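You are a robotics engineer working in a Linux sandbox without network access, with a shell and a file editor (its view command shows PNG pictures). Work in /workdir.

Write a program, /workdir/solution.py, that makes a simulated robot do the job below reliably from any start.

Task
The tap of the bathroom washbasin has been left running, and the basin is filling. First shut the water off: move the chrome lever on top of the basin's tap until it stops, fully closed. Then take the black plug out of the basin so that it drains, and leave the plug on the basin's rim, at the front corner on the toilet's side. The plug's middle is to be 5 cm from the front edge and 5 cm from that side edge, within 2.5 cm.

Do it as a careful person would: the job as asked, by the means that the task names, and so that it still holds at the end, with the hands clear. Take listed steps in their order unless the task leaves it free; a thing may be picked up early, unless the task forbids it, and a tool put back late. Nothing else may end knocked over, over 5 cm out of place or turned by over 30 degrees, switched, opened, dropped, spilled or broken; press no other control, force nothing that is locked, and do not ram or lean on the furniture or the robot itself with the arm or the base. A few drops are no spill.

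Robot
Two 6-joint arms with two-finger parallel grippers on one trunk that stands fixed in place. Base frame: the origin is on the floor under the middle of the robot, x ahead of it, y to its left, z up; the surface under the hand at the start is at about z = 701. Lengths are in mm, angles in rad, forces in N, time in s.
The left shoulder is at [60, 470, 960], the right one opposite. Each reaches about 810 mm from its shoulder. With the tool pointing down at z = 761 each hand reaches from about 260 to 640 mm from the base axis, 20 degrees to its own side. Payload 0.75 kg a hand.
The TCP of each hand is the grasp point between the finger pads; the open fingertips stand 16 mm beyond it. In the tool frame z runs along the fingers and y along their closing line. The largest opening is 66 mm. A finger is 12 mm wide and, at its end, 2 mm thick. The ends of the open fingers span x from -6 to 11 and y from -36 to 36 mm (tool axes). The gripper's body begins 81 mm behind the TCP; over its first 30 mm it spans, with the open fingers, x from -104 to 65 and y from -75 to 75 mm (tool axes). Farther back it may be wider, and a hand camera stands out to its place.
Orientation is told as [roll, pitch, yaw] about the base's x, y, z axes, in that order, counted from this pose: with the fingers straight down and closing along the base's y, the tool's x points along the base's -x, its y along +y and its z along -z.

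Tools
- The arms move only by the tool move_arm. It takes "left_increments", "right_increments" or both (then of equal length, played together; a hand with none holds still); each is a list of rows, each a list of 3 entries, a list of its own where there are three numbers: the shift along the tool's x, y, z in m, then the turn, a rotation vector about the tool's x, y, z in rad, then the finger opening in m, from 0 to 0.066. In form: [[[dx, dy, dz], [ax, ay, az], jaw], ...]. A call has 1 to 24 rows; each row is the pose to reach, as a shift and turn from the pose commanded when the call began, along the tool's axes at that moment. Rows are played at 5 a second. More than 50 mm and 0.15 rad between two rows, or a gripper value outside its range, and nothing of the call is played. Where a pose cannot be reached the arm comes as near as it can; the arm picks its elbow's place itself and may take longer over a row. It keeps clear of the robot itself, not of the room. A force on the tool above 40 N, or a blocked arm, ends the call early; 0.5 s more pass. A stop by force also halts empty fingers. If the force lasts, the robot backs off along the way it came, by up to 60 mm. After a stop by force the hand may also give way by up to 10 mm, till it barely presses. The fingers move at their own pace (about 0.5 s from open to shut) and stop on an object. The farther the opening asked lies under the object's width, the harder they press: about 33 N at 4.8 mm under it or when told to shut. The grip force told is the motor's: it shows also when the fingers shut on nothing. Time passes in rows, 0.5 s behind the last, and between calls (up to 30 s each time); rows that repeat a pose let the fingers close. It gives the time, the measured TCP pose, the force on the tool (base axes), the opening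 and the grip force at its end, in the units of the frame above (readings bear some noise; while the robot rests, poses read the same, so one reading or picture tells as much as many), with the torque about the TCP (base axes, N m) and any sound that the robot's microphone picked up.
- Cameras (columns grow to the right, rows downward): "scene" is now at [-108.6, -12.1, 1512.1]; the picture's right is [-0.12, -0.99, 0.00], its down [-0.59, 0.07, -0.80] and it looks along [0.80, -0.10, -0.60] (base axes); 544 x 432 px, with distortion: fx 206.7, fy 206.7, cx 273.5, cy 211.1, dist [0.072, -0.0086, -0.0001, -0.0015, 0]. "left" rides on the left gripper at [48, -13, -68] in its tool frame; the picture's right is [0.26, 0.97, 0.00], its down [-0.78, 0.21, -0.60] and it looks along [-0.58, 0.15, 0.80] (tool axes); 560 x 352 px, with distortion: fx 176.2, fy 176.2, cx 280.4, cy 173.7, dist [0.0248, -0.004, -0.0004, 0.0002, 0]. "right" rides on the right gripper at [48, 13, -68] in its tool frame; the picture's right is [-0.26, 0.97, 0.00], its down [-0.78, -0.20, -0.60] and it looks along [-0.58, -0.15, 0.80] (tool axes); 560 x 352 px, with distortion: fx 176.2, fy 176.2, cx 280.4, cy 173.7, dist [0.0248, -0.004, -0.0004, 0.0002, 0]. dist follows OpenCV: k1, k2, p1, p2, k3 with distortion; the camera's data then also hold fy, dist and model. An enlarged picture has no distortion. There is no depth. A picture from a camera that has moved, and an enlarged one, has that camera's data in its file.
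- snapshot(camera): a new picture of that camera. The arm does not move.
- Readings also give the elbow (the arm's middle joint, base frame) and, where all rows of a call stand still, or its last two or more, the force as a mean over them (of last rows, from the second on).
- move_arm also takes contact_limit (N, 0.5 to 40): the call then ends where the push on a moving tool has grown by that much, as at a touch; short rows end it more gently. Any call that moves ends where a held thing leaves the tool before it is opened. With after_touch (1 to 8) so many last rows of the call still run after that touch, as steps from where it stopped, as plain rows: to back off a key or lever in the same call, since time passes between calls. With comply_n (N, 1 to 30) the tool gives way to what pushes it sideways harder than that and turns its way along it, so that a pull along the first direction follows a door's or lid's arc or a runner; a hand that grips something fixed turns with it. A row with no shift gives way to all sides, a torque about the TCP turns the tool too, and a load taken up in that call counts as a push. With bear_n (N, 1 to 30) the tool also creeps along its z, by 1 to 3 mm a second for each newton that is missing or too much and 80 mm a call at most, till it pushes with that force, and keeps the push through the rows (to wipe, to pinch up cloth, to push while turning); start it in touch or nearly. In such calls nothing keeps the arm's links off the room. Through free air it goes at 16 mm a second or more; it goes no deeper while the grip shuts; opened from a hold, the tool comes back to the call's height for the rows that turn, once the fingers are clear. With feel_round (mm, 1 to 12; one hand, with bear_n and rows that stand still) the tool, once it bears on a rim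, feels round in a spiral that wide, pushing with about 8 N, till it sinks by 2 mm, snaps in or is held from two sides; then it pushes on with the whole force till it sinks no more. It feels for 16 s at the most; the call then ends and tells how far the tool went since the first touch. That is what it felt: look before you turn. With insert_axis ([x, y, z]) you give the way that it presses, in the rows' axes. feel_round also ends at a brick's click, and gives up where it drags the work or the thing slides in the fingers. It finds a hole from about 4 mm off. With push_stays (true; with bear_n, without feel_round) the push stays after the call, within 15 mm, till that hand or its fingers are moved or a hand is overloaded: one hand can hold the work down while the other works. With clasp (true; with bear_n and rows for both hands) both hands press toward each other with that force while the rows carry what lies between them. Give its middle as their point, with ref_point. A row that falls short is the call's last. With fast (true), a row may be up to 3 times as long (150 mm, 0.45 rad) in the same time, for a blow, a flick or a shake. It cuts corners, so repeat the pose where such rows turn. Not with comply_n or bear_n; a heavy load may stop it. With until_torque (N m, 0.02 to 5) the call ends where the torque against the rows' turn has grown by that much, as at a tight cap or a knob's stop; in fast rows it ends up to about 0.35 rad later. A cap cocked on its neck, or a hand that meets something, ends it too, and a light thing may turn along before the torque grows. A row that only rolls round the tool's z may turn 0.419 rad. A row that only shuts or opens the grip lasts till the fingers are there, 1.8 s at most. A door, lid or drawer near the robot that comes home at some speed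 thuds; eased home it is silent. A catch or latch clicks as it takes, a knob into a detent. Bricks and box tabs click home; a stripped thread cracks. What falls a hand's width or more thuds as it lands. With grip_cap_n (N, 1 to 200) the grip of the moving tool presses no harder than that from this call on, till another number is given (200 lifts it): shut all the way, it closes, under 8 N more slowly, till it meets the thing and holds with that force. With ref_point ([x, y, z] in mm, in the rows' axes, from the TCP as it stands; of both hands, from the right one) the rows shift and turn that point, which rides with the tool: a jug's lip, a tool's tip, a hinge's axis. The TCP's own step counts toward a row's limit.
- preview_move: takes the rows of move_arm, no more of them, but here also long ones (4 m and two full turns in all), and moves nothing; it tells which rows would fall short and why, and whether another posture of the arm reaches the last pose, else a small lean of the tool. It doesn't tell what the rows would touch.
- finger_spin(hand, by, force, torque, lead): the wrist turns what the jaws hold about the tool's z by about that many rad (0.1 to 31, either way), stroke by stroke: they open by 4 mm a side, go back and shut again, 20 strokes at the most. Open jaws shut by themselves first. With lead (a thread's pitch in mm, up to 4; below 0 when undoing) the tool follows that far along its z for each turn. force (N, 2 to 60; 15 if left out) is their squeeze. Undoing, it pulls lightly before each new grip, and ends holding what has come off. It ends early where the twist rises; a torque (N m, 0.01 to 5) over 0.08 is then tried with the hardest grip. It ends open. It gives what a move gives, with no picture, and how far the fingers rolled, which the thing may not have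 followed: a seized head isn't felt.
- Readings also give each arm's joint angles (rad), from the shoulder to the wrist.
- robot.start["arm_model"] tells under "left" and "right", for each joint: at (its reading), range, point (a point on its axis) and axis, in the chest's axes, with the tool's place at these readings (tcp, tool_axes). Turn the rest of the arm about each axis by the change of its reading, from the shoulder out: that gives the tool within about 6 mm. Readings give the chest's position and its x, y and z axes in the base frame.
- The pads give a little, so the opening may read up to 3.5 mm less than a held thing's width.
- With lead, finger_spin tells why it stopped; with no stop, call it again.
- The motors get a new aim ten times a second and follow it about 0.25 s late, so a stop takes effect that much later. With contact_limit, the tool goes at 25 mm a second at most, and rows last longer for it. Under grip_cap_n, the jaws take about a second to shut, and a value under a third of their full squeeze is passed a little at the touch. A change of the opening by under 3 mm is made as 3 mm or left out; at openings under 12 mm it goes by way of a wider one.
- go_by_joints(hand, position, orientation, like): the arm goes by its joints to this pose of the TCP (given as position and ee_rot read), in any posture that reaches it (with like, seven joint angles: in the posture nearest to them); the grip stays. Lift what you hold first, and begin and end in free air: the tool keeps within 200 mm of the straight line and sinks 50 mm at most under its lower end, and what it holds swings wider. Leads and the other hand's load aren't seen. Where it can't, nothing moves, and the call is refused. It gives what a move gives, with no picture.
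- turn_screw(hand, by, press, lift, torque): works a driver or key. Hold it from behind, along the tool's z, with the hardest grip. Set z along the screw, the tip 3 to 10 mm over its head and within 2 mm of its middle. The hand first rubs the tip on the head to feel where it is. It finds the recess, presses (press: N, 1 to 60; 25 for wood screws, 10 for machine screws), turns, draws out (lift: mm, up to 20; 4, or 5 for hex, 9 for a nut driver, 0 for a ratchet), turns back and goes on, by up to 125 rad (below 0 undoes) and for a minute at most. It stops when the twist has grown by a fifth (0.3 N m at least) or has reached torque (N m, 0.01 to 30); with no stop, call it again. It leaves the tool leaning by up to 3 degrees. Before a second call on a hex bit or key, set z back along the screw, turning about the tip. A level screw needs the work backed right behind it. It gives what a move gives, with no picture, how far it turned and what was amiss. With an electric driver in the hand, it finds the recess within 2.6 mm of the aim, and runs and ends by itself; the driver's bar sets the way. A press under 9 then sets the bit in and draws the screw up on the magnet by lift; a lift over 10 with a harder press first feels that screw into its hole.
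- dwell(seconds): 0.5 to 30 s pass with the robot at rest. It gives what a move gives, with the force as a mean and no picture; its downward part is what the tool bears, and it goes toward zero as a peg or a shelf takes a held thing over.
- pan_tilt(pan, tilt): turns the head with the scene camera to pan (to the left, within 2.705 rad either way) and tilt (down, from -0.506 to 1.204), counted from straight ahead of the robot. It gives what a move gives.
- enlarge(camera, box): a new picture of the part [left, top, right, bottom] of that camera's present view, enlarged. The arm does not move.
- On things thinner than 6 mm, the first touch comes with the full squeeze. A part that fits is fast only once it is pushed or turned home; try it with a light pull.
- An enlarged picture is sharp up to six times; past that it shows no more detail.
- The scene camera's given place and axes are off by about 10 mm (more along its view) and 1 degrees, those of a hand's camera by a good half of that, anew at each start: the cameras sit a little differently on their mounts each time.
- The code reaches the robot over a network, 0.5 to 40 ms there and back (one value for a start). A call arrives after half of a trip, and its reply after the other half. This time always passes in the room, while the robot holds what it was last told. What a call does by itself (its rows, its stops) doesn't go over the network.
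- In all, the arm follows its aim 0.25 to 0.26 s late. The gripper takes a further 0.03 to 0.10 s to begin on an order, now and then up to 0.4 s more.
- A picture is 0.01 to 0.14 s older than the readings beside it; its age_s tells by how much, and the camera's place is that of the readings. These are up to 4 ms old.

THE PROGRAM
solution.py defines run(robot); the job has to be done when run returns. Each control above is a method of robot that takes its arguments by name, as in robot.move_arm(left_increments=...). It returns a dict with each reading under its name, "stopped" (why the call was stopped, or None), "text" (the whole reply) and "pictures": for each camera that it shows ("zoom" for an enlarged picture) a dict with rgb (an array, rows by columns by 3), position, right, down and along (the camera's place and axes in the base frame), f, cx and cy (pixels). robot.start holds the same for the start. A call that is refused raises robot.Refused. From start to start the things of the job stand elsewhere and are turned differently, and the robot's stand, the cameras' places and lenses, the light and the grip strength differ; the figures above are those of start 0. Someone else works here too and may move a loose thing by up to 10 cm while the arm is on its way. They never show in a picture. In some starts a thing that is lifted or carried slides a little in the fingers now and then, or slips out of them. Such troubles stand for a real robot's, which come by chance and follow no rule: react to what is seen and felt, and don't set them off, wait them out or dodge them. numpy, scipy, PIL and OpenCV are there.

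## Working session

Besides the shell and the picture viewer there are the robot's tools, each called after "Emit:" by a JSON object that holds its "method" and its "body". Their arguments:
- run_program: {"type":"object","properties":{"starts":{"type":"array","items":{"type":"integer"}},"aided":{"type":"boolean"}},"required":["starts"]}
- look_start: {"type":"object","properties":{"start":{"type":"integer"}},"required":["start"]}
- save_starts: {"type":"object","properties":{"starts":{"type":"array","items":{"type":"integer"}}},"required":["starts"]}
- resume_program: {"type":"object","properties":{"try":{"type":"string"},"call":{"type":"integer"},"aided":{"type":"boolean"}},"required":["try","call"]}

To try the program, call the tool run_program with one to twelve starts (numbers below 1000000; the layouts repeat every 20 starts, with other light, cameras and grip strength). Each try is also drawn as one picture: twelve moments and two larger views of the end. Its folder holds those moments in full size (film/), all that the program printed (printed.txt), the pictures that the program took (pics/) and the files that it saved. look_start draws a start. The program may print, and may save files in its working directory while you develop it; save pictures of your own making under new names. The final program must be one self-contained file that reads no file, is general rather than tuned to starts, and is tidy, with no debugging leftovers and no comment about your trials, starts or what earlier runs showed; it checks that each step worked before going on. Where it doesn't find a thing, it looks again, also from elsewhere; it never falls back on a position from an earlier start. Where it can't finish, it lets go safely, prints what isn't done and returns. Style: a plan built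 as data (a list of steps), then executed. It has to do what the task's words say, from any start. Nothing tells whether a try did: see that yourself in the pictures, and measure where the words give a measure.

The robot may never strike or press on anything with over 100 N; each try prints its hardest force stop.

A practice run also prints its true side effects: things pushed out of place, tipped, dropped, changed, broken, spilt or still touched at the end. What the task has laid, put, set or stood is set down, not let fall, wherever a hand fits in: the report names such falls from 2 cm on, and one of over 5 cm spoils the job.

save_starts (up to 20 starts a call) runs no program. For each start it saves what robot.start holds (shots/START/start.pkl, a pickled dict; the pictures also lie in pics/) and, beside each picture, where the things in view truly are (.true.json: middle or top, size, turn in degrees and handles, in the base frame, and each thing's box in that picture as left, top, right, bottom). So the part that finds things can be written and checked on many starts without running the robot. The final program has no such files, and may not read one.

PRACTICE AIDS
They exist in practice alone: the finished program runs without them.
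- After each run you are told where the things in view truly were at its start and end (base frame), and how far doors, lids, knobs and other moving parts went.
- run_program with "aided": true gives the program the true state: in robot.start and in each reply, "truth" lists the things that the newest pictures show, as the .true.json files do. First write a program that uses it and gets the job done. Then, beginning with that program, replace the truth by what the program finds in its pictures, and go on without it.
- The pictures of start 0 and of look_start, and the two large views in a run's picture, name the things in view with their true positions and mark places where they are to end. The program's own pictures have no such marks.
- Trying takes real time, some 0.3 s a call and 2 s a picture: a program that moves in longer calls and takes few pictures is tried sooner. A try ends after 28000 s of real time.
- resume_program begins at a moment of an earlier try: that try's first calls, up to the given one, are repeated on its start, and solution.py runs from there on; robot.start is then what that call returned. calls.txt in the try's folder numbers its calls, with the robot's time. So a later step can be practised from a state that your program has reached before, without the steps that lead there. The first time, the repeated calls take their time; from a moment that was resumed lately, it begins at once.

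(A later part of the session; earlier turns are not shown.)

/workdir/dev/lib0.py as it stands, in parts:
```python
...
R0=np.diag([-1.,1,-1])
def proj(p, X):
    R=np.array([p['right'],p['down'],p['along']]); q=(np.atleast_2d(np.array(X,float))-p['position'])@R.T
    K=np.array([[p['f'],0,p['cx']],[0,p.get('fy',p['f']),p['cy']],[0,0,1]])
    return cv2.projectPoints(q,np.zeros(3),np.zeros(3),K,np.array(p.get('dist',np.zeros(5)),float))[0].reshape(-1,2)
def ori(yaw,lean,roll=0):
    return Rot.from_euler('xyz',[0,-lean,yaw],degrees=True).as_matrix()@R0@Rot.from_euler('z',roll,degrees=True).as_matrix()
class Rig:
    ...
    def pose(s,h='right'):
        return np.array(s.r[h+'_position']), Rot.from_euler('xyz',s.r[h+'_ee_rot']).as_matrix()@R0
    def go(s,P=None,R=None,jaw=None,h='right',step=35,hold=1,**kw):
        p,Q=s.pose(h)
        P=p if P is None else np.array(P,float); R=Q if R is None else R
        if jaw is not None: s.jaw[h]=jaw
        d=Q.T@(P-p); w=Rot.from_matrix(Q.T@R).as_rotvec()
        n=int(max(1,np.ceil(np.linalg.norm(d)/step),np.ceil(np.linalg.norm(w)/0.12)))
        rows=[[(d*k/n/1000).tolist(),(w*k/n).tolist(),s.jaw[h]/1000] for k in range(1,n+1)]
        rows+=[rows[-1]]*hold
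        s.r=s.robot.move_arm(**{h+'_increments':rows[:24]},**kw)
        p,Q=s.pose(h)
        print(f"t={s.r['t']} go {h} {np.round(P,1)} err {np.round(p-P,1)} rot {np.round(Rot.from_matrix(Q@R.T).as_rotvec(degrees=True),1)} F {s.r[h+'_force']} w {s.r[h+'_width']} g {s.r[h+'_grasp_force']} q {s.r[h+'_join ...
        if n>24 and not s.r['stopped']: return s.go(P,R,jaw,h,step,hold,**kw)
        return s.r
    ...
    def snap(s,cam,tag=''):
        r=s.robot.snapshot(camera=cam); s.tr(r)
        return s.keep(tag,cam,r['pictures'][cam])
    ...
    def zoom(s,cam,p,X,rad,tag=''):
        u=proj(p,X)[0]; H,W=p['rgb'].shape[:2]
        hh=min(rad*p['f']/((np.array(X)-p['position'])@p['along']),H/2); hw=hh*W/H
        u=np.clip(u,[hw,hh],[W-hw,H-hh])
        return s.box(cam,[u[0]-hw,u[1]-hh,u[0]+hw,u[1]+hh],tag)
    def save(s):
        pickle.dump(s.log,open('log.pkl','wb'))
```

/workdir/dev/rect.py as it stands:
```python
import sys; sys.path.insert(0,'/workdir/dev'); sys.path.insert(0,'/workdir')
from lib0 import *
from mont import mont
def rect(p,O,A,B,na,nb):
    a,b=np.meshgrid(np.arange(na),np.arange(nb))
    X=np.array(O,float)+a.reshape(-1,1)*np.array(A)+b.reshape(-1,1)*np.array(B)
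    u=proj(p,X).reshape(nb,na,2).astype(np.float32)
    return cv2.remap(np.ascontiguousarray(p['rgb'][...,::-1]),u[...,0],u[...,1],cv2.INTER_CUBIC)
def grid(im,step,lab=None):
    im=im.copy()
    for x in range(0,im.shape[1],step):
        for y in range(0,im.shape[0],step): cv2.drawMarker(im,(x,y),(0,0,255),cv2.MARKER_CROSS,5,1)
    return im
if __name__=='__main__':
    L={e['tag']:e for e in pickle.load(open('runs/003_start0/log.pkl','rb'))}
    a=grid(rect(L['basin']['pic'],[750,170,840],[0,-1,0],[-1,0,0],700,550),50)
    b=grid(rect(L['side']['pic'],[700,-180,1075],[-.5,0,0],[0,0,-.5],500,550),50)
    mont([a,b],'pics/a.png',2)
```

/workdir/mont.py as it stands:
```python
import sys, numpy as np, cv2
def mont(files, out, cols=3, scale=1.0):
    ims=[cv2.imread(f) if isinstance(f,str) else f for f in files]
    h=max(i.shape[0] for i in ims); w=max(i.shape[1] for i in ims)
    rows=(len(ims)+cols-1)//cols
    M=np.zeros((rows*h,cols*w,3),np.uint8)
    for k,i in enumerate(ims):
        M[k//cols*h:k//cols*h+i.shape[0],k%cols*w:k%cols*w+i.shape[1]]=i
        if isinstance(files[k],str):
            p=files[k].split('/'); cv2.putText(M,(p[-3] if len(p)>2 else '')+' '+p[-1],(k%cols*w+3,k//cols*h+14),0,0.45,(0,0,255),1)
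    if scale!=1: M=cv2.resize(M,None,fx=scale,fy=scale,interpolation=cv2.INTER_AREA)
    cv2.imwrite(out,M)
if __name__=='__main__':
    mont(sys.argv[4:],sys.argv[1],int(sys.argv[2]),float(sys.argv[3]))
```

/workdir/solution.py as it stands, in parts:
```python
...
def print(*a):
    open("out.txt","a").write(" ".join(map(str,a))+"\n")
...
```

View /workdir/pics/a.png

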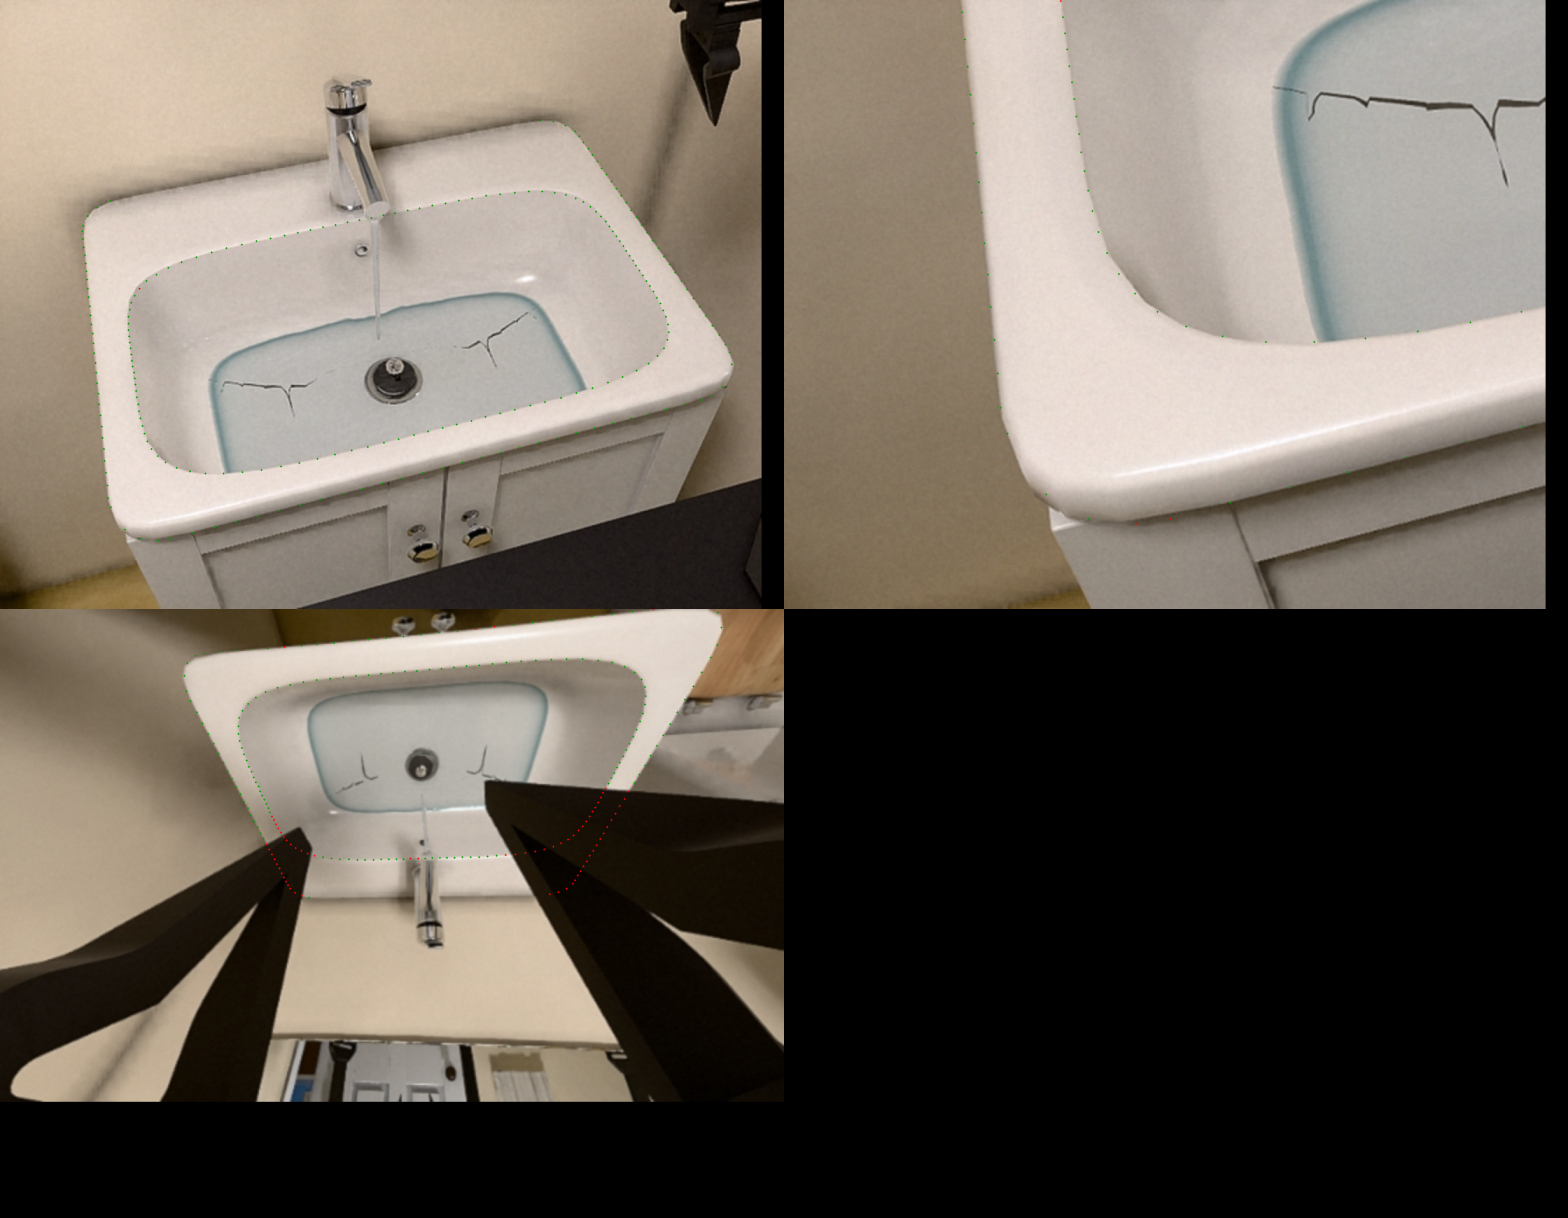

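```bash
cd /workdir; cat >> dev/lib0.py <<'E'
def fprint(*a):
    open("out.txt","a").write(" ".join(map(str,a))+"\n")
E
sed -i 's/        print(f"t=/        fprint(f"t=/' dev/lib0.py
cat > dev/e3.py <<'E'
def run(robot):
    g=Rig(robot); T=g.T
    V=np.array(T['vanity unit']['centre'])*[1,1,0]
    L=np.array(T['bathroom basin lever']['pivot']); P=np.array(T['plug']['centre'])
    def settle(P,R,**k):
        for i in range(5):
            g.go(P,R,**k)
            if np.linalg.norm(g.pose()[0]-P)<2: break
    if g.pose('left')[0][1]<400: g.go([290,400,1130],ori(0,0),h='left')
    g.r=robot.pan_tilt(pan=float(np.arctan2(V[1],V[0]+110)),tilt=0.85)
    g.go(V+[-170,-30,1130],ori(15,0))
    p=g.snap('scene','wide'); g.zoom('scene',p,V+[-30,0,850],310,'basin')
    q=g.snap('right','o1'); g.zoom('right',q,g.pose()[0]+g.pose()[1][:,2]*16,30,'tips')
    settle(L+[-75,0,95],ori(0,45),jaw=12)
    g.go(L+[-75,0,20],ori(0,45),step=6)
    g.go(L+[-95,0,110],ori(0,45))
    R=ori(85,20)
    g.go(V+[-110,-20,1050],R,jaw=66)
    g.snap('right','h0')
    g.go(V+[-100,0,920],R); g.snap('right','h1')
    P=np.array(T['plug']['centre'])
    g.go(V+[-90,0,820],R); g.snap('right','h2')
    g.go(V+[-85,0,765],R); g.snap('right','h3')
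    P=np.array(T['plug']['centre'])
    settle(P+[0,0,45],R); q=g.snap('right','h4'); g.zoom('right',q,P,50,'h4z')
    settle(P+[0,-3,25],R); q=g.snap('right','h5'); g.zoom('right',q,P,50,'h5z')
    settle(P+[0,-4,15],R); q=g.snap('right','h6'); g.zoom('right',q,P,50,'h6z')
    g.go(jaw=0,hold=4); g.zoom('right',q,P,50,'grip')
    g.go(P+[0,-4,45],R,step=8); g.snap('right','lift')
    g.go(V+[-90,0,770],R,step=15)
    g.go(V+[-100,60,900],R,step=20); g.snap('right','up')
    G=V+[-175,251,870]
    settle(G+[0,0,25],R,step=25); g.snap('right','hover'); g.zoom('scene',p,G,100,'hoverz')
    for k in range(8):
        g.go([G[0],G[1],g.pose()[0][2]-5],R)
    g.snap('right','down')
    g.go(jaw=50,hold=3)
    g.go(G+[0,-15,60],R,step=15); g.snap('right','after')
    g.go(G+[0,-130,15],ori(85,45),jaw=66); q=g.snap('right','side'); g.zoom('right',q,G-[0,0,15],45,'sidez')
    g.go([330,-350,1100],ori(40,10))
    g.zoom('scene',p,V+[-30,0,850],310,'basin2'); g.zoom('scene',p,V+[-150,230,840],100,'corner')
    if V[0]>490:
        g.r=robot.pan_tilt(pan=-0.2,tilt=0.7)
        for k,roll in enumerate((0,45,90,135)):
            settle(np.array([340,0,1060.]),ori(80,70,-roll))
            p=g.snap('scene'); g.zoom('scene',p,g.pose()[0]-g.pose()[1][:,2]*110,170,'sil%d'%k)
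    g.save()
E
cat dev/lib0.py dev/e3.py > solution.py
```

```text
(no output)
```

Emit:
{"method": "run_program", "body": {"starts": [0,4,1], "aided": true}}

```text
start 0: the program ran to its end; ended at 65 s after 79 calls; force stops 0; side effects: vanity drain plug was dropped, not set down; picture: runs/005_start0/film.png
truly, at the start (base frame, mm): bathroom basin lever middle [628.0, -180.0, 991.0], turned to 20.0 degrees (shut 0.0, open 22.0); plug middle [475.0, -183.0, 714.0], turned 92.0 degrees; vanity unit middle [497.0, -180.0, 420.0], turned -90.0 degrees; medicine cabinet right door middle [529.0, 463.0, 1524.0], turned to 0.0 degrees (shut 0.0, open 105.0)
truly, at the end (base frame, mm): bathroom basin lever middle [623.0, -180.0, 986.0], turned to -0.0 degrees (shut 0.0, open 22.0); plug middle [523.0, -157.0, 716.0], turned 68.0 degrees; vanity unit middle [497.0, -180.0, 420.0], turned -90.0 degrees; medicine cabinet right door middle [529.0, 463.0, 1524.0], turned to 0.0 degrees (shut 0.0, open 105.0)
truly, parts that move: bathroom basin lever turns from 0 (shut) to 22 (open) degrees: 20 at the start, -0 to 20 on the way, -0 at the end; medicine cabinet right door turns from 0 (shut) to 105 (open) degrees: 0 at the start, 0 to 0 on the way, 0 at the end; left vanity unit door turns from 0 (shut) to 108 (open) degrees: 0 at the start, 0 to 0 on the way, 0 at the end; right vanity unit door turns from 0 (shut) to 108 (open) degrees: 0 at the start, 0 to 0 on the way, 0 at the end; bathroom light switch turns from 0 (shut) to 50 (open) degrees: 50 at the start, 50 to 50 on the way, 50 at the end

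start 4: the program ran to its end; ended at 50 s after 58 calls; force stops 0; side effects: none; picture: runs/005_start4/film.png
truly, at the start (base frame, mm): bathroom basin lever middle [578.0, -180.0, 991.0], turned to 20.0 degrees (shut 0.0, open 22.0); plug middle [421.0, -180.0, 714.0], turned 0.0 degrees; vanity unit middle [447.0, -180.0, 420.0], turned -90.0 degrees
truly, at the end (base frame, mm): bathroom basin lever middle [573.0, -180.0, 986.0], turned to -0.0 degrees (shut 0.0, open 22.0); plug middle [281.0, 69.0, 853.0], turned 0.0 degrees; vanity unit middle [447.0, -180.0, 420.0], turned -90.0 degrees; medicine cabinet right door middle [479.0, 463.0, 1524.0], turned to 0.0 degrees (shut 0.0, open 105.0)
truly, parts that move: bathroom basin lever turns from 0 (shut) to 22 (open) degrees: 20 at the start, -0 to 20 on the way, -0 at the end; medicine cabinet right door turns from 0 (shut) to 105 (open) degrees: 0 at the start, 0 to 0 on the way, 0 at the end; left vanity unit door turns from 0 (shut) to 108 (open) degrees: 0 at the start, 0 to 0 on the way, 0 at the end; right vanity unit door turns from 0 (shut) to 108 (open) degrees: 0 at the start, 0 to 0 on the way, 0 at the end

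start 1: the program ran to its end; ended at 53 s after 62 calls; force stops 0; side effects: none; picture: runs/005_start1/film.png
truly, at the start (base frame, mm): bathroom basin lever middle [578.0, -180.0, 991.0], turned to 20.0 degrees (shut 0.0, open 22.0); plug middle [435.0, -176.0, 714.0], turned -88.0 degrees; vanity unit middle [447.0, -180.0, 420.0], turned -90.0 degrees; medicine cabinet right door middle [479.0, 463.0, 1524.0], turned to 0.0 degrees (shut 0.0, open 105.0)
truly, at the end (base frame, mm): bathroom basin lever middle [573.0, -180.0, 986.0], turned to -0.0 degrees (shut 0.0, open 22.0); plug middle [273.0, 76.0, 853.0], turned -92.0 degrees; vanity unit middle [447.0, -180.0, 420.0], turned -90.0 degrees; medicine cabinet right door middle [479.0, 463.0, 1524.0], turned to 0.0 degrees (shut 0.0, open 105.0)
truly, parts that move: bathroom basin lever turns from 0 (shut) to 22 (open) degrees: 20 at the start, -0 to 20 on the way, -0 at the end; medicine cabinet right door turns from 0 (shut) to 105 (open) degrees: 0 at the start, 0 to 0 on the way, 0 at the end; left vanity unit door turns from 0 (shut) to 108 (open) degrees: 0 at the start, 0 to 0 on the way, 0 at the end; right vanity unit door turns from 0 (shut) to 108 (open) degrees: 0 at the start, 0 to 0 on the way, 0 at the end
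```

```bash
cd /workdir; cat > dev/show.py <<'E'
import pickle,sys,cv2,numpy as np
sys.path.insert(0,'/workdir')
from mont import mont
# show.py cols scale run:tag,tag ...
ims=[]
for a in sys.argv[3:]:
    f,tags=a.split(':')
    L={e['tag']:e for e in pickle.load(open(f'runs/{f}/log.pkl','rb'))}
    for t in tags.split(','):
        im=np.ascontiguousarray(L[t]['pic']['rgb'][...,::-1]); cv2.putText(im,f+' '+t,(3,16),0,.6,(0,0,255),1); ims.append(im)
mont(ims,'pics/a.png',int(sys.argv[1]),float(sys.argv[2]))
E
python3 dev/show.py 4 0.7 005_start0:h0,h2,h4,h6,grip,lift,up,hover 005_start1:h4,h6,grip,hover,hoverz,after,sidez,corner; sed -n '10,36p' runs/005_start0/out.txt | sed 's/ q \[.*\] stop/ stop/; s/go right//' | cut -c1-220
```

```text
t=19.2  [ 475. -183.  759.] err [ 0.9  0.9 -2.5] rot [-0.1 -0.1  0. ] F [-0.9, 0.8, 0.1] w 66.0 g 0.0 stop None {}
t=20.1  [ 475. -183.  759.] err [ 0.8 -0.6 -3. ] rot [-0.   0.2 -0.3] F [8.7, 6.0, -1.6] w 66.0 g 0.0 stop None {}
t=21.0  [ 475. -183.  759.] err [-0.4 -1.6 -4. ] rot [-0.1  0.4 -0.1] F [11.7, 6.2, -6.3] w 66.0 g 0.0 stop None {}
t=21.9  [ 475. -183.  759.] err [-1.7 -1.8 -4.3] rot [-0.2  0.7 -0.1] F [12.2, 6.5, -8.7] w 66.0 g 0.1 stop None {}
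t=22.8  [ 475. -186.  739.] err [ 3.2  3.4 17. ] rot [ 0.6 -1.   0.5] F [0.3, 0.5, 4.6] w 66.0 g 0.1 stop None {}
t=23.7  [ 475. -186.  739.] err [2.3 1.7 3. ] rot [ 0.3 -0.6 -0.3] F [3.8, 2.4, 5.8] w 66.0 g 0.0 stop None {}
t=24.6  [ 475. -186.  739.] err [ 0.4  0.3 -0.4] rot [ 0.1 -0.3 -0.1] F [2.8, 2.6, 3.8] w 66.0 g 0.1 stop None {}
t=25.6  [ 475. -187.  729.] err [-3.2 -0.6 -0.9] rot [-0.4  0.6  0.1] F [-1.8, 0.3, 6.3] w 66.0 g 0.0 stop None {}
t=26.5  [ 475. -187.  729.] err [-3.1 -1.1 -2.6] rot [-0.3  0.4  0.3] F [-11.2, -4.3, 6.5] w 66.0 g 0.2 stop None {}
t=27.4  [ 475. -187.  729.] err [ 0.1 -0.8 -1.1] rot [ 0.   0.1 -0. ] F [-14.6, -7.7, 6.0] w 66.0 g 0.1 stop None {}
t=29.1  [ 475.1 -187.8  727.9] err [ 1.3 -0.8  0.5] rot [ 0.1  0.  -0.6] F [-11.5, -6.8, 9.2] w 45.2 g 33.0 stop None {}
t=30.6  [ 475. -187.  759.] err [ -2.5  -2.5 -18.1] rot [-0.9  1.   0.1] F [12.8, 6.1, -12.2] w 44.9 g 32.3 stop None {}
t=32.3  [ 407. -180.  770.] err [ 1.1 -0.8  1.7] rot [ 0.1 -0.   0.4] F [15.5, 8.4, -8.1] w 44.9 g 32.6 stop None {}
t=34.8  [ 397. -120.  900.] err [ -1.9  -9.8 -20.5] rot [-0.8 -0.1 -0.5] F [-5.9, -3.1, -1.9] w 0.0 g 24.1 stop stopped in row 8 (right hand): the held thing left the tool; the commanded pose is now the measured one {'st
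t=37.3  [322.  71. 895.] err [ 1.2 -3.   3.2] rot [-0.3 -0.5 -0.2] F [-1.3, -3.7, 2.1] w 0.0 g 24.2 stop None {}
t=38.2  [322.  71. 895.] err [-0.1  0.6  0.2] rot [ 0.1 -0.   0. ] F [-4.5, -10.3, 1.5] w 0.0 g 24.6 stop None {}
t=39.1  [322.   71.  890.2] err [1.  2.7 4.6] rot [ 0.9 -0.2 -0.1] F [3.5, 4.6, 6.4] w 0.0 g 23.9 stop None {}
t=40.0  [322.   71.  889.8] err [-0.3  0.3 -2.4] rot [-0.2  0.2  0.2] F [-6.6, -11.2, -0.2] w 0.0 g 24.7 stop None {}
t=40.9  [322.   71.  882.4] err [0.5 0.  1.1] rot [-0.1 -0.1  0. ] F [4.9, 7.3, 5.6] w 0.0 g 24.4 stop None {}
t=41.9  [322.   71.  878.5] err [0.7 0.4 2.1] rot [ 0.1 -0.2  0. ] F [3.5, 5.9, 6.8] w 0.0 g 24.4 stop None {}
t=42.8  [322.   71.  875.6] err [ 0.3 -0.3 -0.7] rot [-0.2  0.  -0.1] F [1.8, 0.8, 5.7] w 0.0 g 24.5 stop None {}
t=43.7  [322.   71.  869.9] err [0.5 0.3 1.5] rot [-0.1 -0.  -0.1] F [3.9, 5.9, 6.0] w 0.0 g 24.1 stop None {}
t=44.6  [322.   71.  866.4] err [ 0.7  0.3 -0.1] rot [-0.1 -0.  -0.1] F [2.8, 3.4, 5.6] w 0.0 g 24.6 stop None {}
t=45.5  [322.   71.  861.3] err [-0.3 -0.1  0. ] rot [ 0.2 -0.1  0.2] F [5.9, 9.6, 9.9] w 0.0 g 24.4 stop None {}
t=47.0  [321.7  70.9 861.3] err [11.3 -2.8  1.4] rot [ 0.4 -0.8 -0.6] F [13.2, 13.5, 9.7] w 49.2 g 0.0 stop None {}
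t=48.7  [322.  56. 930.] err [-12.4  -1.2 -31. ] rot [-2.7  2.3  0.5] F [-2.4, -4.5, -8.8] w 50.2 g 0.1 stop None {}
t=50.5  [322. -59. 885.] err [-1.1  5.7  9.5] rot [1.2 0.3 0.6] F [11.6, 11.8, -5.6] w 66.0 g 0.0 stop None {}
```

View /workdir/pics/a.png

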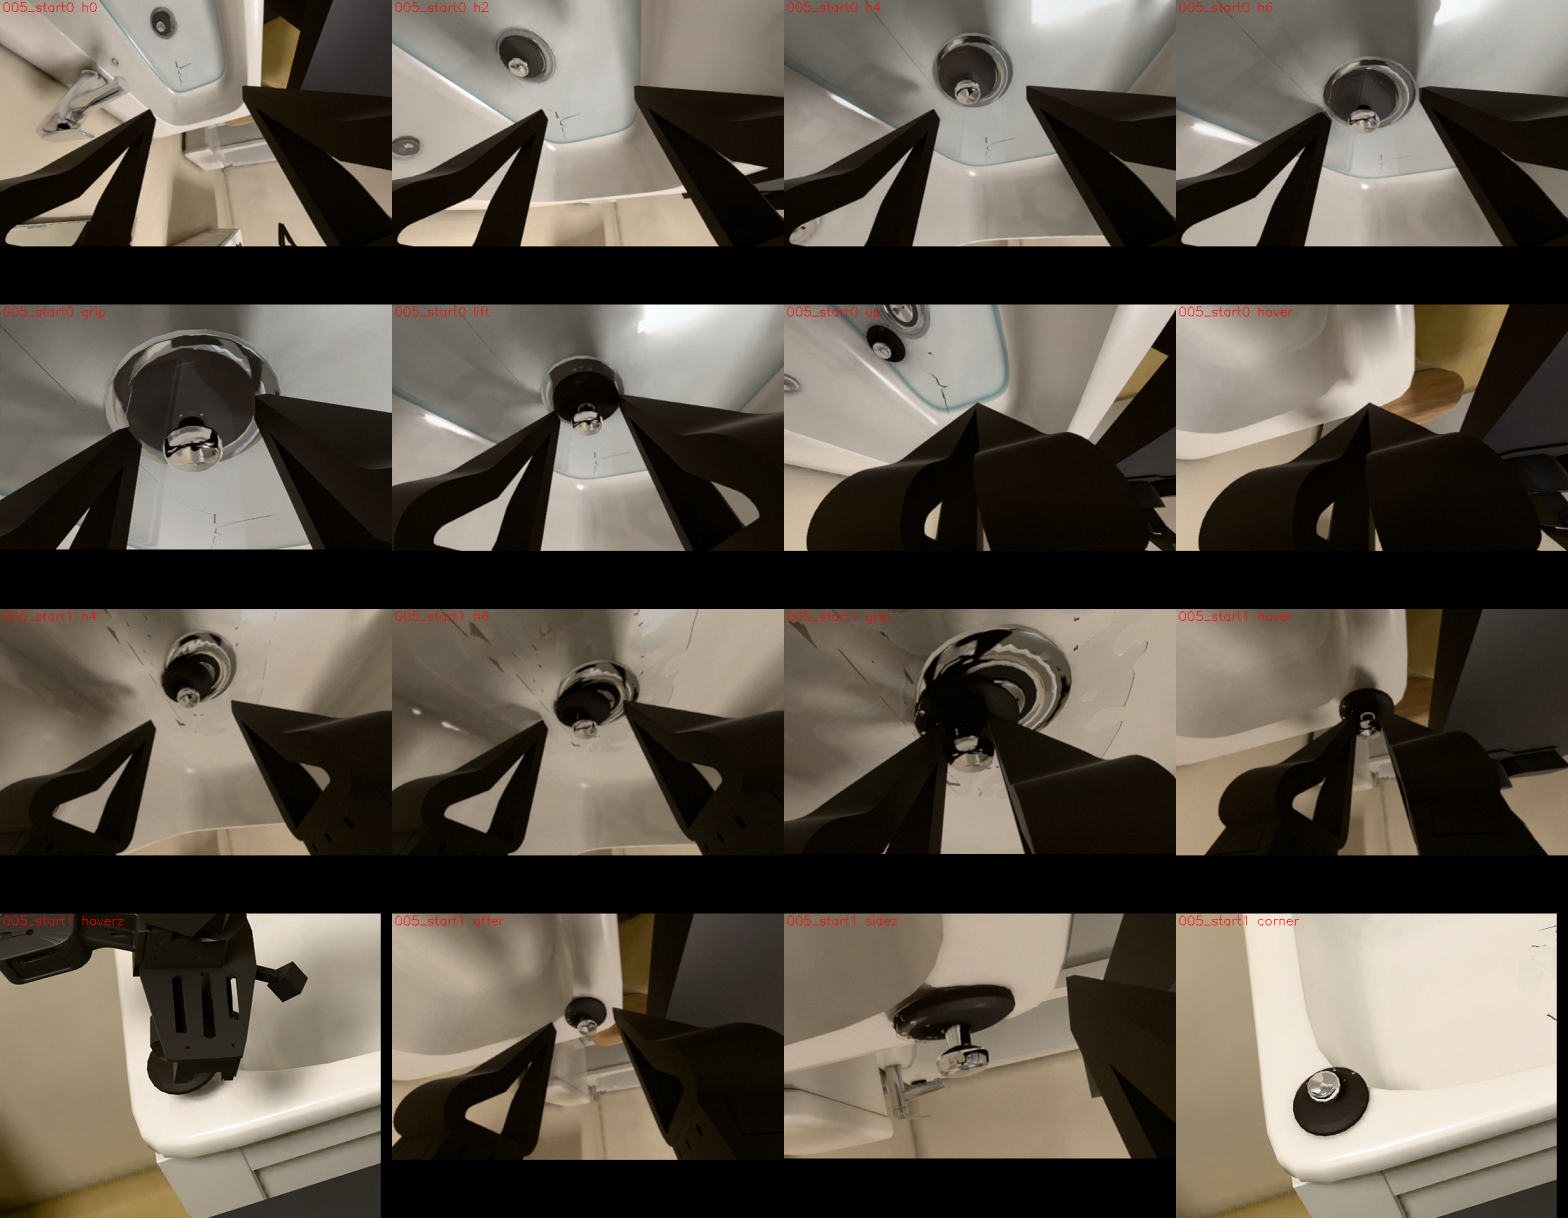

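```bash
cd /workdir; python3 - <<'E'
import sys; sys.path.insert(0,'dev')
from rect import *
L={e['tag']:e for e in pickle.load(open('runs/005_start0/log.pkl','rb'))}
ims=[]
for k in range(4):
    e=L['sil%d'%k]; P=np.array(e['r']['right_position']); R=Rot.from_euler('xyz',e['r']['right_ee_rot']).as_matrix()@R0
    v=P-110*R[:,2]-e['pic']['position']; v/=np.linalg.norm(v); print(k,np.round(R.T@v,2))
    ax=0 if abs(R[:,0]@v)<abs(R[:,1]@v) else 1
    if min(abs(R[:,0]@v),abs(R[:,1]@v))>.4: continue
    im=rect(e['pic'],P+50*R[:,2]-175*R[:,ax],-.5*R[:,2],.5*R[:,ax],700,600)
    im=(255*(im/255)**.6).astype(np.uint8)
    ims.append(grid(im,50)); print('axis',ax)
mont(ims,'pics/a.png',2)
E
cp pics/a.png pics/b.png; python3 dev/show.py 3 0.8 005_start0:basin2,tips 005_start1:h4z,basin 005_start4:h4z,hover
```

```text
0 [ 0.64 -0.73  0.22]
1 [ 0.97 -0.06  0.22]
axis 1
2 [0.84 0.48 0.25]
3 [0.82 0.51 0.26]
```

View /workdir/pics/b.png

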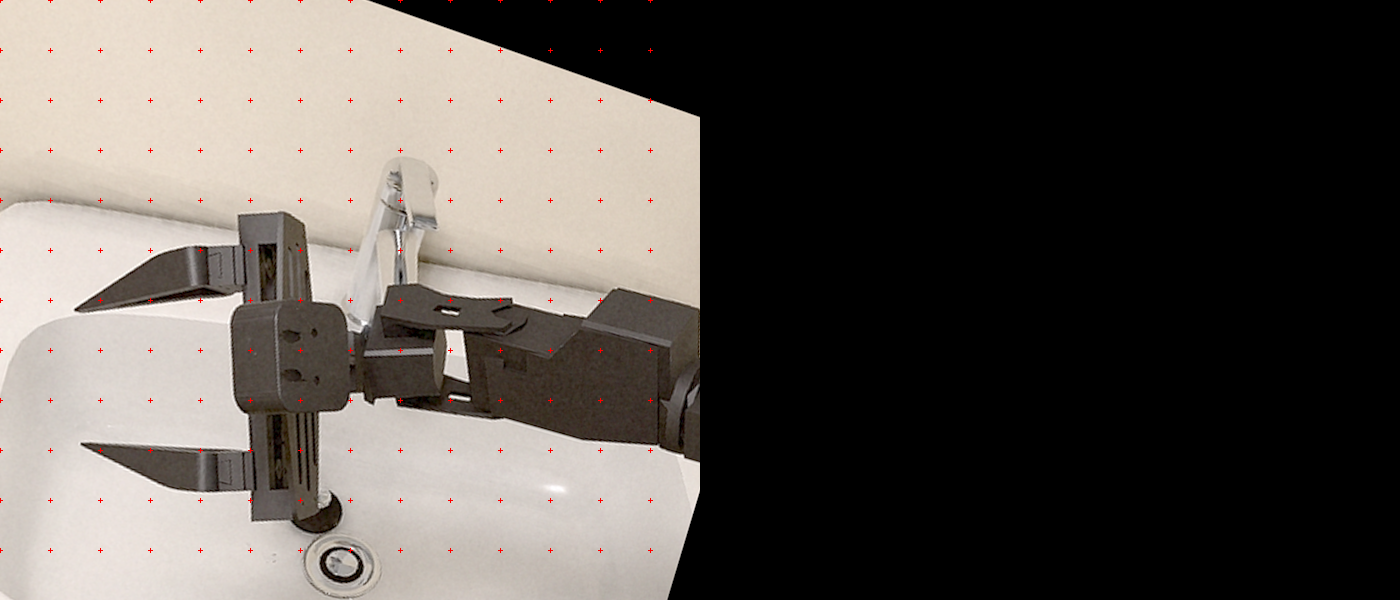

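View /workdir/pics/a.png

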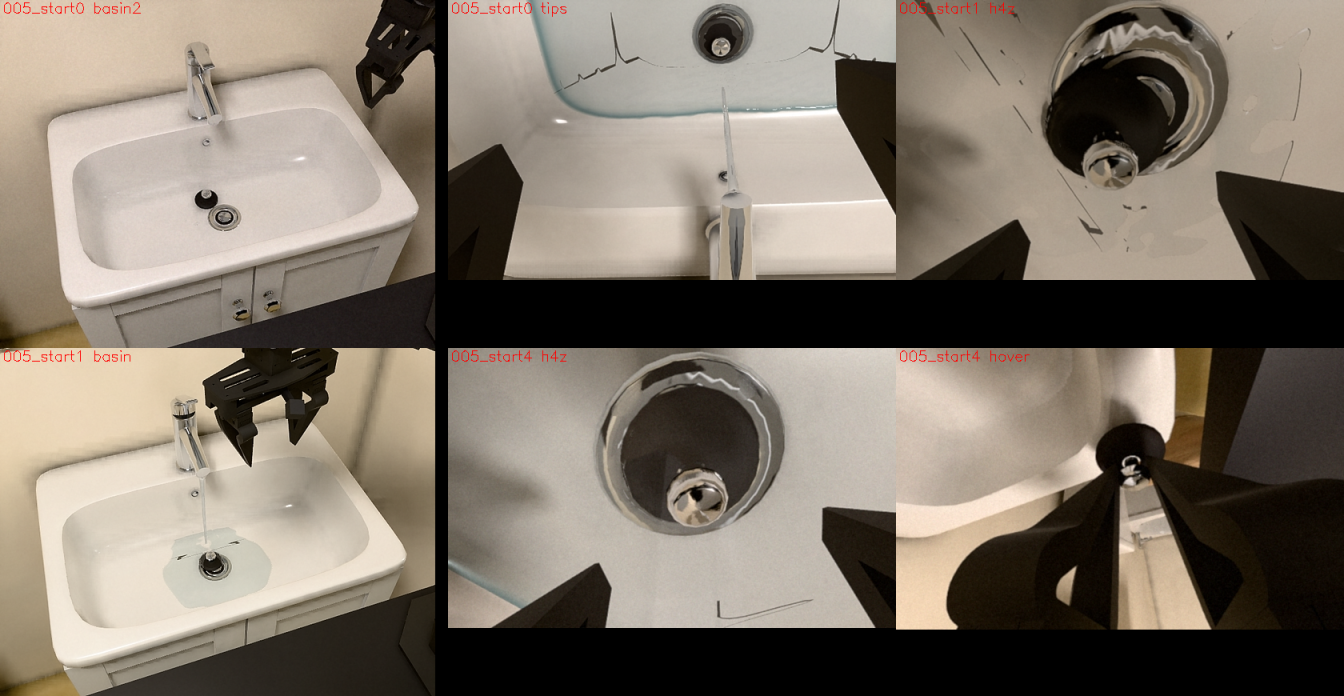

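```bash
cd /workdir; cat > dev/e4.py <<'E'
def run(robot):
    r=robot.start; T={o['name']:o for o in r['truth']}
    V=np.array(T['vanity unit']['centre'])*[1,1,0]
    p=np.array(r['right_position']); Q=Rot.from_euler('xyz',r['right_ee_rot']).as_matrix()@R0
    log=[]
    def go(P,R,hold=0):
        nonlocal p,Q
        d=Q.T@(P-p); w=Rot.from_matrix(Q.T@R).as_rotvec()
        n=int(max(1,np.ceil(np.linalg.norm(d)/20),np.ceil(np.linalg.norm(w)/0.12)))
        rows=[[(d*k/n/1000).tolist(),(w*k/n).tolist(),.066] for k in range(1,n+1)]
        r=robot.move_arm(right_increments=rows+rows[-1:]*hold); p,Q=np.array(P,float),R
        log.append((p,Q,{k:v for k,v in r.items() if k not in('pictures','truth')}))
    rng=np.random.default_rng(0)
    if r['left_position'][1]<400: robot.move_arm(left_increments=[[[0,.04*k,0],[0,0,0],.066] for k in range(1,10)])
    R=ori(85,20)
    go(V+[-110,0,1050],R)
    for B in (V+[-100,0,800],V+[-110,100,930],V+[-175,250,930]):
        go(B,R); go(B,R,5)
        for k in range(14): go(B+rng.uniform(-1,1,3)*rng.choice([8,20])*[1,1,1.5],R)
    pickle.dump((robot.start['arm_model'],log),open('log.pkl','wb'))
E
cat dev/lib0.py dev/e4.py > solution.py
```

```text
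(no output)
```

Emit:
{"method": "run_program", "body": {"starts": [0,10], "aided": true}}

```text
start 0: the program ran to its end; ended at 52 s after 49 calls; force stops 0; side effects: none; picture: runs/006_start0/film.png
truly, at the start (base frame, mm): bathroom basin lever middle [628.0, -180.0, 991.0], turned to 20.0 degrees (shut 0.0, open 22.0); plug middle [475.0, -183.0, 714.0], turned 92.0 degrees; vanity unit middle [497.0, -180.0, 420.0], turned -90.0 degrees; medicine cabinet right door middle [529.0, 463.0, 1524.0], turned to 0.0 degrees (shut 0.0, open 105.0)
truly, at the end (base frame, mm): bathroom basin lever middle [628.0, -180.0, 991.0], turned to 20.0 degrees (shut 0.0, open 22.0); plug middle [475.0, -183.0, 714.0], turned 92.0 degrees; vanity unit middle [497.0, -180.0, 420.0], turned -90.0 degrees; medicine cabinet right door middle [529.0, 463.0, 1524.0], turned to 0.0 degrees (shut 0.0, open 105.0)
truly, parts that move: bathroom basin lever turns from 0 (shut) to 22 (open) degrees: 20 at the start, 20 to 20 on the way, 20 at the end; medicine cabinet right door turns from 0 (shut) to 105 (open) degrees: 0 at the start, 0 to 0 on the way, 0 at the end; left vanity unit door turns from 0 (shut) to 108 (open) degrees: 0 at the start, 0 to 0 on the way, 0 at the end; right vanity unit door turns from 0 (shut) to 108 (open) degrees: 0 at the start, 0 to 0 on the way, 0 at the end

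start 10: the program ran to its end; ended at 53 s after 49 calls; force stops 0; side effects: none; picture: runs/006_start10/film.png
truly, at the start (base frame, mm): bathroom basin lever middle [678.0, -180.0, 991.0], turned to 20.0 degrees (shut 0.0, open 22.0); plug middle [521.0, -180.0, 714.0], turned 0.0 degrees; vanity unit middle [547.0, -180.0, 420.0], turned -90.0 degrees
truly, at the end (base frame, mm): bathroom basin lever middle [678.0, -180.0, 991.0], turned to 20.0 degrees (shut 0.0, open 22.0); vanity unit middle [547.0, -180.0, 420.0], turned -90.0 degrees
truly, parts that move: bathroom basin lever turns from 0 (shut) to 22 (open) degrees: 20 at the start, 20 to 20 on the way, 20 at the end; left vanity unit door turns from 0 (shut) to 108 (open) degrees: 0 at the start, 0 to 0 on the way, 0 at the end; right vanity unit door turns from 0 (shut) to 108 (open) degrees: 0 at the start, 0 to 0 on the way, 0 at the end
```

```bash
cd /workdir; cat > dev/lag.py <<'E'
import sys; sys.path.insert(0,'dev')
from lib0 import *
np.set_printoptions(linewidth=200,suppress=True,precision=0)
def fk(M,q):
    R=np.eye(3); t=np.array([0,0,960.]); A=[];P=[]
    for j in (0,1,3,4,5,6):
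        a=R@M['axis'][j]; p=R@M['point'][j]+t; A.append(a);P.append(p)
        S=Rot.from_rotvec(a*(q[j]-M['at'][j])).as_matrix(); R=S@R; t=S@(t-p)+p
    tcp=R@M['tcp']+t
    return tcp,R@np.array(M['tool_axes']).T,np.r_[np.cross(A,tcp-np.array(P)).T,np.array(A).T]
for f in sys.argv[1:]:
    M,log=pickle.load(open(f+'/log.pkl','rb')); M=M['right']; q0=np.array(M['at'])
    for i,(p,Q,r) in enumerate(log):
        q=np.array(r['right_joint angles']); t,R,J=fk(M,q)
        m=np.array(r['right_position']); Rm=Rot.from_euler('xyz',r['right_ee_rot']).as_matrix()@R0
        e=np.linalg.solve(J,np.r_[p-m,Rot.from_matrix(Q@Rm.T).as_rotvec()])
        dq=np.delete(q-q0,2); q0=q
        if i<13 or 33<=i<41: print(' '.join('%4d%s'%(a*1000,'+' if b>.0015 else '-' if b<-.0015 else ' ') for a,b in zip(e,dq)), m-p, t-m, r['stopped'] or '')
    print()
E
python3 dev/lag.py runs/006_start0 runs/006_start10
```

```text
  -3-    9+    5+    3+   -2-   -9- [-1.  0.  6.] [0. 0. 1.] 
  -2-   16+    5+    2+  -11-   -5- [1. 3. 8.] [ 0. -0. -0.] 
  -2    14     6     2+  -10    -4  [1. 3. 8.] [-0. -0.  0.] 
  -3-   13+    9     4+  -11-   -7- [2. 4. 8.] [-0.  0. -0.] 
   2+    0    -6-    0-    0+    0+ [-2. -2. -2.] [-0. -0. -0.] 
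  -4-  -28    11-    0-    0+   -4  [ -1.   1. -10.] [-0.  0. -0.] 
  10+   13+   12+    2+  -14-    2- [7. 0. 9.] [ 0.  0. -0.] 
  -2-  -29-   -3-   -3-    0+    2+ [ -6.  -2. -14.] [0. 0. 0.] 
   3+    9+   12+    4+  -11-   -6- [5. 2. 7.] [ 0. -0. -0.] 
   2+  -29-   -4-   -3-    3+    1+ [ -4.  -4. -14.] [ 0. -0. -0.] 
   5+  -29-   -6-   -2-    2+    3+ [ -4.  -5. -15.] [-1.  0. -1.] 
  -4-    8+   -3-    2+   -7-   -6- [-3.  1.  2.] [ 0. -0. -0.] 
   3+    4    15+    7+  -12-  -11- [4. 2. 5.] [ 0. -0. -0.] 
   1+    0+   -1-    6-   -1+   -1+ [ 2. -2. -1.] [-0.  0.  0.] 
   2    -3+    3-    4    -3+    0  [ 2. -1. -1.] [-0.  0.  0.] 
  -3     1+   -2-    6-   -1+   -2  [-1. -0. -0.] [-0.  0. -1.] 
   0     0+    3-    5   -12     0  [ 0. -2.  0.] [ 0.  0. -1.] 
  -2   -52-   11     6-   -6+    0+ [ -0.  -0. -28.] [-1. -0. -0.] 
  -1-  -11    20+   10+  -16-   -7- [ 1.  0. -1.] [ 0. -0. -0.] 
  -1-  -45-   20+   10+   -3+   -7- [  2.   1. -20.] [ 0. -0.  1.] 
  -2-  -46-    5-    8+   -5+   -7- [ -1.  -1. -26.] [ 1. -0. -0.] 

  -3-    7+   -9-    5+   -6-   -3- [-4. -1. -0.] [-0.  0.  0.] 
  -3-    8+   10+    8+  -13-   -7- [1. 3. 7.] [0. 0. 0.] 
  -3     8     9+    4   -11-   -3  [1. 3. 6.] [-0. -0. -0.] 
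  -3-    6+   12     7+  -11-   -3- [2. 3. 6.] [-0.  0. -0.] 
   1+   -2    -5-    0-    0+    2+ [-2. -2. -3.] [ 0. -0.  0.] 
  -3-  -31    15-    1-   -5+   -3+ [ -1.   1. -11.] [0. 0. 1.] 
   1+    8+   14+   10+  -10-  -11- [5. 2. 7.] [-1.  0. -0.] 
  -2-  -32-   -6-   -3-    1+    1  [ -7.  -3. -17.] [-0.  0.  0.] 
   4+    7+   13+    7+  -11-   -3- [5. 0. 7.] [ 0. -0. -0.] 
   3+  -35-   -4-   -1-    3+    3+ [ -5.  -5. -17.] [0. 0. 0.] 
   2+  -33-   -6-    0-    3+    1+ [ -5.  -5. -18.] [ 0. -0. -0.] 
  -3-    7    -7-    3+   -8-   -2- [-4. -0.  1.] [ 0. -0.  1.] 
   3+   -3+   10+    2+   -6-   -1- [ 3. -0.  1.] [ 0. -0.  0.] 
   2+    4+   -8-    4-    0+    3+ [ 1. -3. -1.] [ 0. -0. -1.] 
   1     0+    0-    7    -2+    1  [ 2. -2. -1.] [ 0. -0.  0.] 
  -1    -1+    0-    4    -4+    3+ [-0. -1. -1.] [-0.  0. -1.] 
   1    -4    19-    6   -14-    0  [ 2. -1.  3.] [ 0. -0. -0.] 
  -2   -52-   22+    7    -7+    0+ [  0.   1. -26.] [-0. -0. -1.] 
   0   -27-   26+    9   -18-   -3- [ 1. -0. -9.] [-0.  0.  0.] 
  -3-  -50-   24+   10    -3+   -6- [  1.   2. -23.] [ 0. -0.  0.] 
  -4-  -49-    4-   10+   -4+   -6- [ -2.  -1. -29.] [ 0. -0. -0.] 
```

```bash
cd /workdir; cat > dev/tips.py <<'E'
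import sys; sys.path.insert(0,'dev'); sys.path.insert(0,'.')
from lib0 import *
from mont import mont
ims=[]
for i in range(20):
    s=pickle.load(open(f'shots/{i}/start.pkl','rb')); p=s['pictures']['right']
    P=np.array(s['right_position']); R=Rot.from_euler('xyz',s['right_ee_rot']).as_matrix()@R0
    print(i,p['f'],p['dist'][:2],np.round(R.T@(p['position']-P),1),np.round(R.T@p['along'],3),s['pictures']['scene']['f'],s['pictures']['scene']['model'],s['pictures']['scene']['dist'][:2],s['right_width'])
    u=proj(p,P+np.array([[x,y,16] for y in(-33,33) for x in(-6,6)])@R.T)
    im=cv2.resize(p['rgb'][...,::-1],None,fx=2,fy=2)
    for v in u: cv2.circle(im,(int(v[0]*2+1),int(v[1]*2+1)),2,(0,0,255),-1)
    ims.append(im[200:400,380:780])
mont(ims,'pics/a.png',4)
E
python3 dev/tips.py
```

```text
0 176.2 [ 0.0248 -0.004 ] [ 47.4  11.9 -67.9] [-0.576 -0.152  0.803] 206.7 radial [ 0.072  -0.0086] 66.0
1 176.2 [ 0.0248 -0.004 ] [ 47.5  11.6 -67.7] [-0.577 -0.152  0.803] 230.1 radial [ 0.072  -0.0086] 66.1
2 176.2 [ 0.0248 -0.004 ] [ 47.   12.1 -67.6] [-0.578 -0.153  0.802] 213.7 radial [ 0.072  -0.0086] 66.0
3 176.2 [ 0.0248 -0.004 ] [ 47.2  11.6 -67.9] [-0.579 -0.154  0.801] 197.8 radial [ 0.072  -0.0086] 65.9
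4 176.2 [ 0.0248 -0.004 ] [ 47.1  11.7 -67.4] [-0.577 -0.152  0.803] 220.5 radial [ 0.072  -0.0086] 66.1
5 176.2 [ 0.0248 -0.004 ] [ 47.2  11.5 -68. ] [-0.577 -0.152  0.802] 256.7 radial [ 0.072  -0.0086] 65.9
6 176.2 [ 0.0248 -0.004 ] [ 47.2  11.9 -67.8] [-0.577 -0.154  0.802] 256.3 radial [ 0.072  -0.0086] 66.1
7 176.2 [ 0.0248 -0.004 ] [ 47.2  11.8 -67.7] [-0.576 -0.153  0.803] 232.8 radial [ 0.072  -0.0086] 66.0
8 176.2 [ 0.0248 -0.004 ] [ 47.4  11.9 -67.8] [-0.577 -0.155  0.802] 214.5 radial [ 0.072  -0.0086] 65.9
9 176.2 [ 0.0248 -0.004 ] [ 47.4  12.  -67.5] [-0.578 -0.152  0.802] 260.1 radial [ 0.072  -0.0086] 66.1
10 176.2 [ 0.0248 -0.004 ] [ 47.3  11.8 -67.8] [-0.577 -0.154  0.802] 258.2 radial [ 0.072  -0.0086] 66.1
11 176.2 [ 0.0248 -0.004 ] [ 46.8  11.7 -67.9] [-0.577 -0.154  0.802] 198.1 radial [ 0.072  -0.0086] 66.0
12 176.2 [ 0.0248 -0.004 ] [ 47.2  11.8 -67.8] [-0.578 -0.154  0.801] 219.4 radial [ 0.072  -0.0086] 65.9
13 176.2 [ 0.0248 -0.004 ] [ 47.1  11.5 -67.8] [-0.576 -0.151  0.803] 267.6 radial [ 0.072  -0.0086] 65.9
14 176.2 [ 0.0248 -0.004 ] [ 47.5  11.7 -67.8] [-0.578 -0.15   0.802] 273.8 radial [ 0.072  -0.0086] 66.0
15 176.2 [ 0.0248 -0.004 ] [ 47.5  11.8 -67.8] [-0.578 -0.153  0.801] 221.3 radial [ 0.072  -0.0086] 66.0
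16 176.2 [ 0.0248 -0.004 ] [ 47.4  11.7 -67.8] [-0.579 -0.151  0.801] 212.0 radial [ 0.072  -0.0086] 65.9
17 176.2 [ 0.0248 -0.004 ] [ 47.2  11.7 -67.8] [-0.575 -0.153  0.804] 265.2 radial [ 0.072  -0.0086] 66.1
18 176.2 [ 0.0248 -0.004 ] [ 47.1  12.2 -67.7] [-0.577 -0.154  0.802] 229.8 radial [ 0.072  -0.0086] 66.0
19 176.2 [ 0.0248 -0.004 ] [ 47.3  11.8 -67.6] [-0.576 -0.152  0.803] 203.5 radial [ 0.072  -0.0086] 66.1
```

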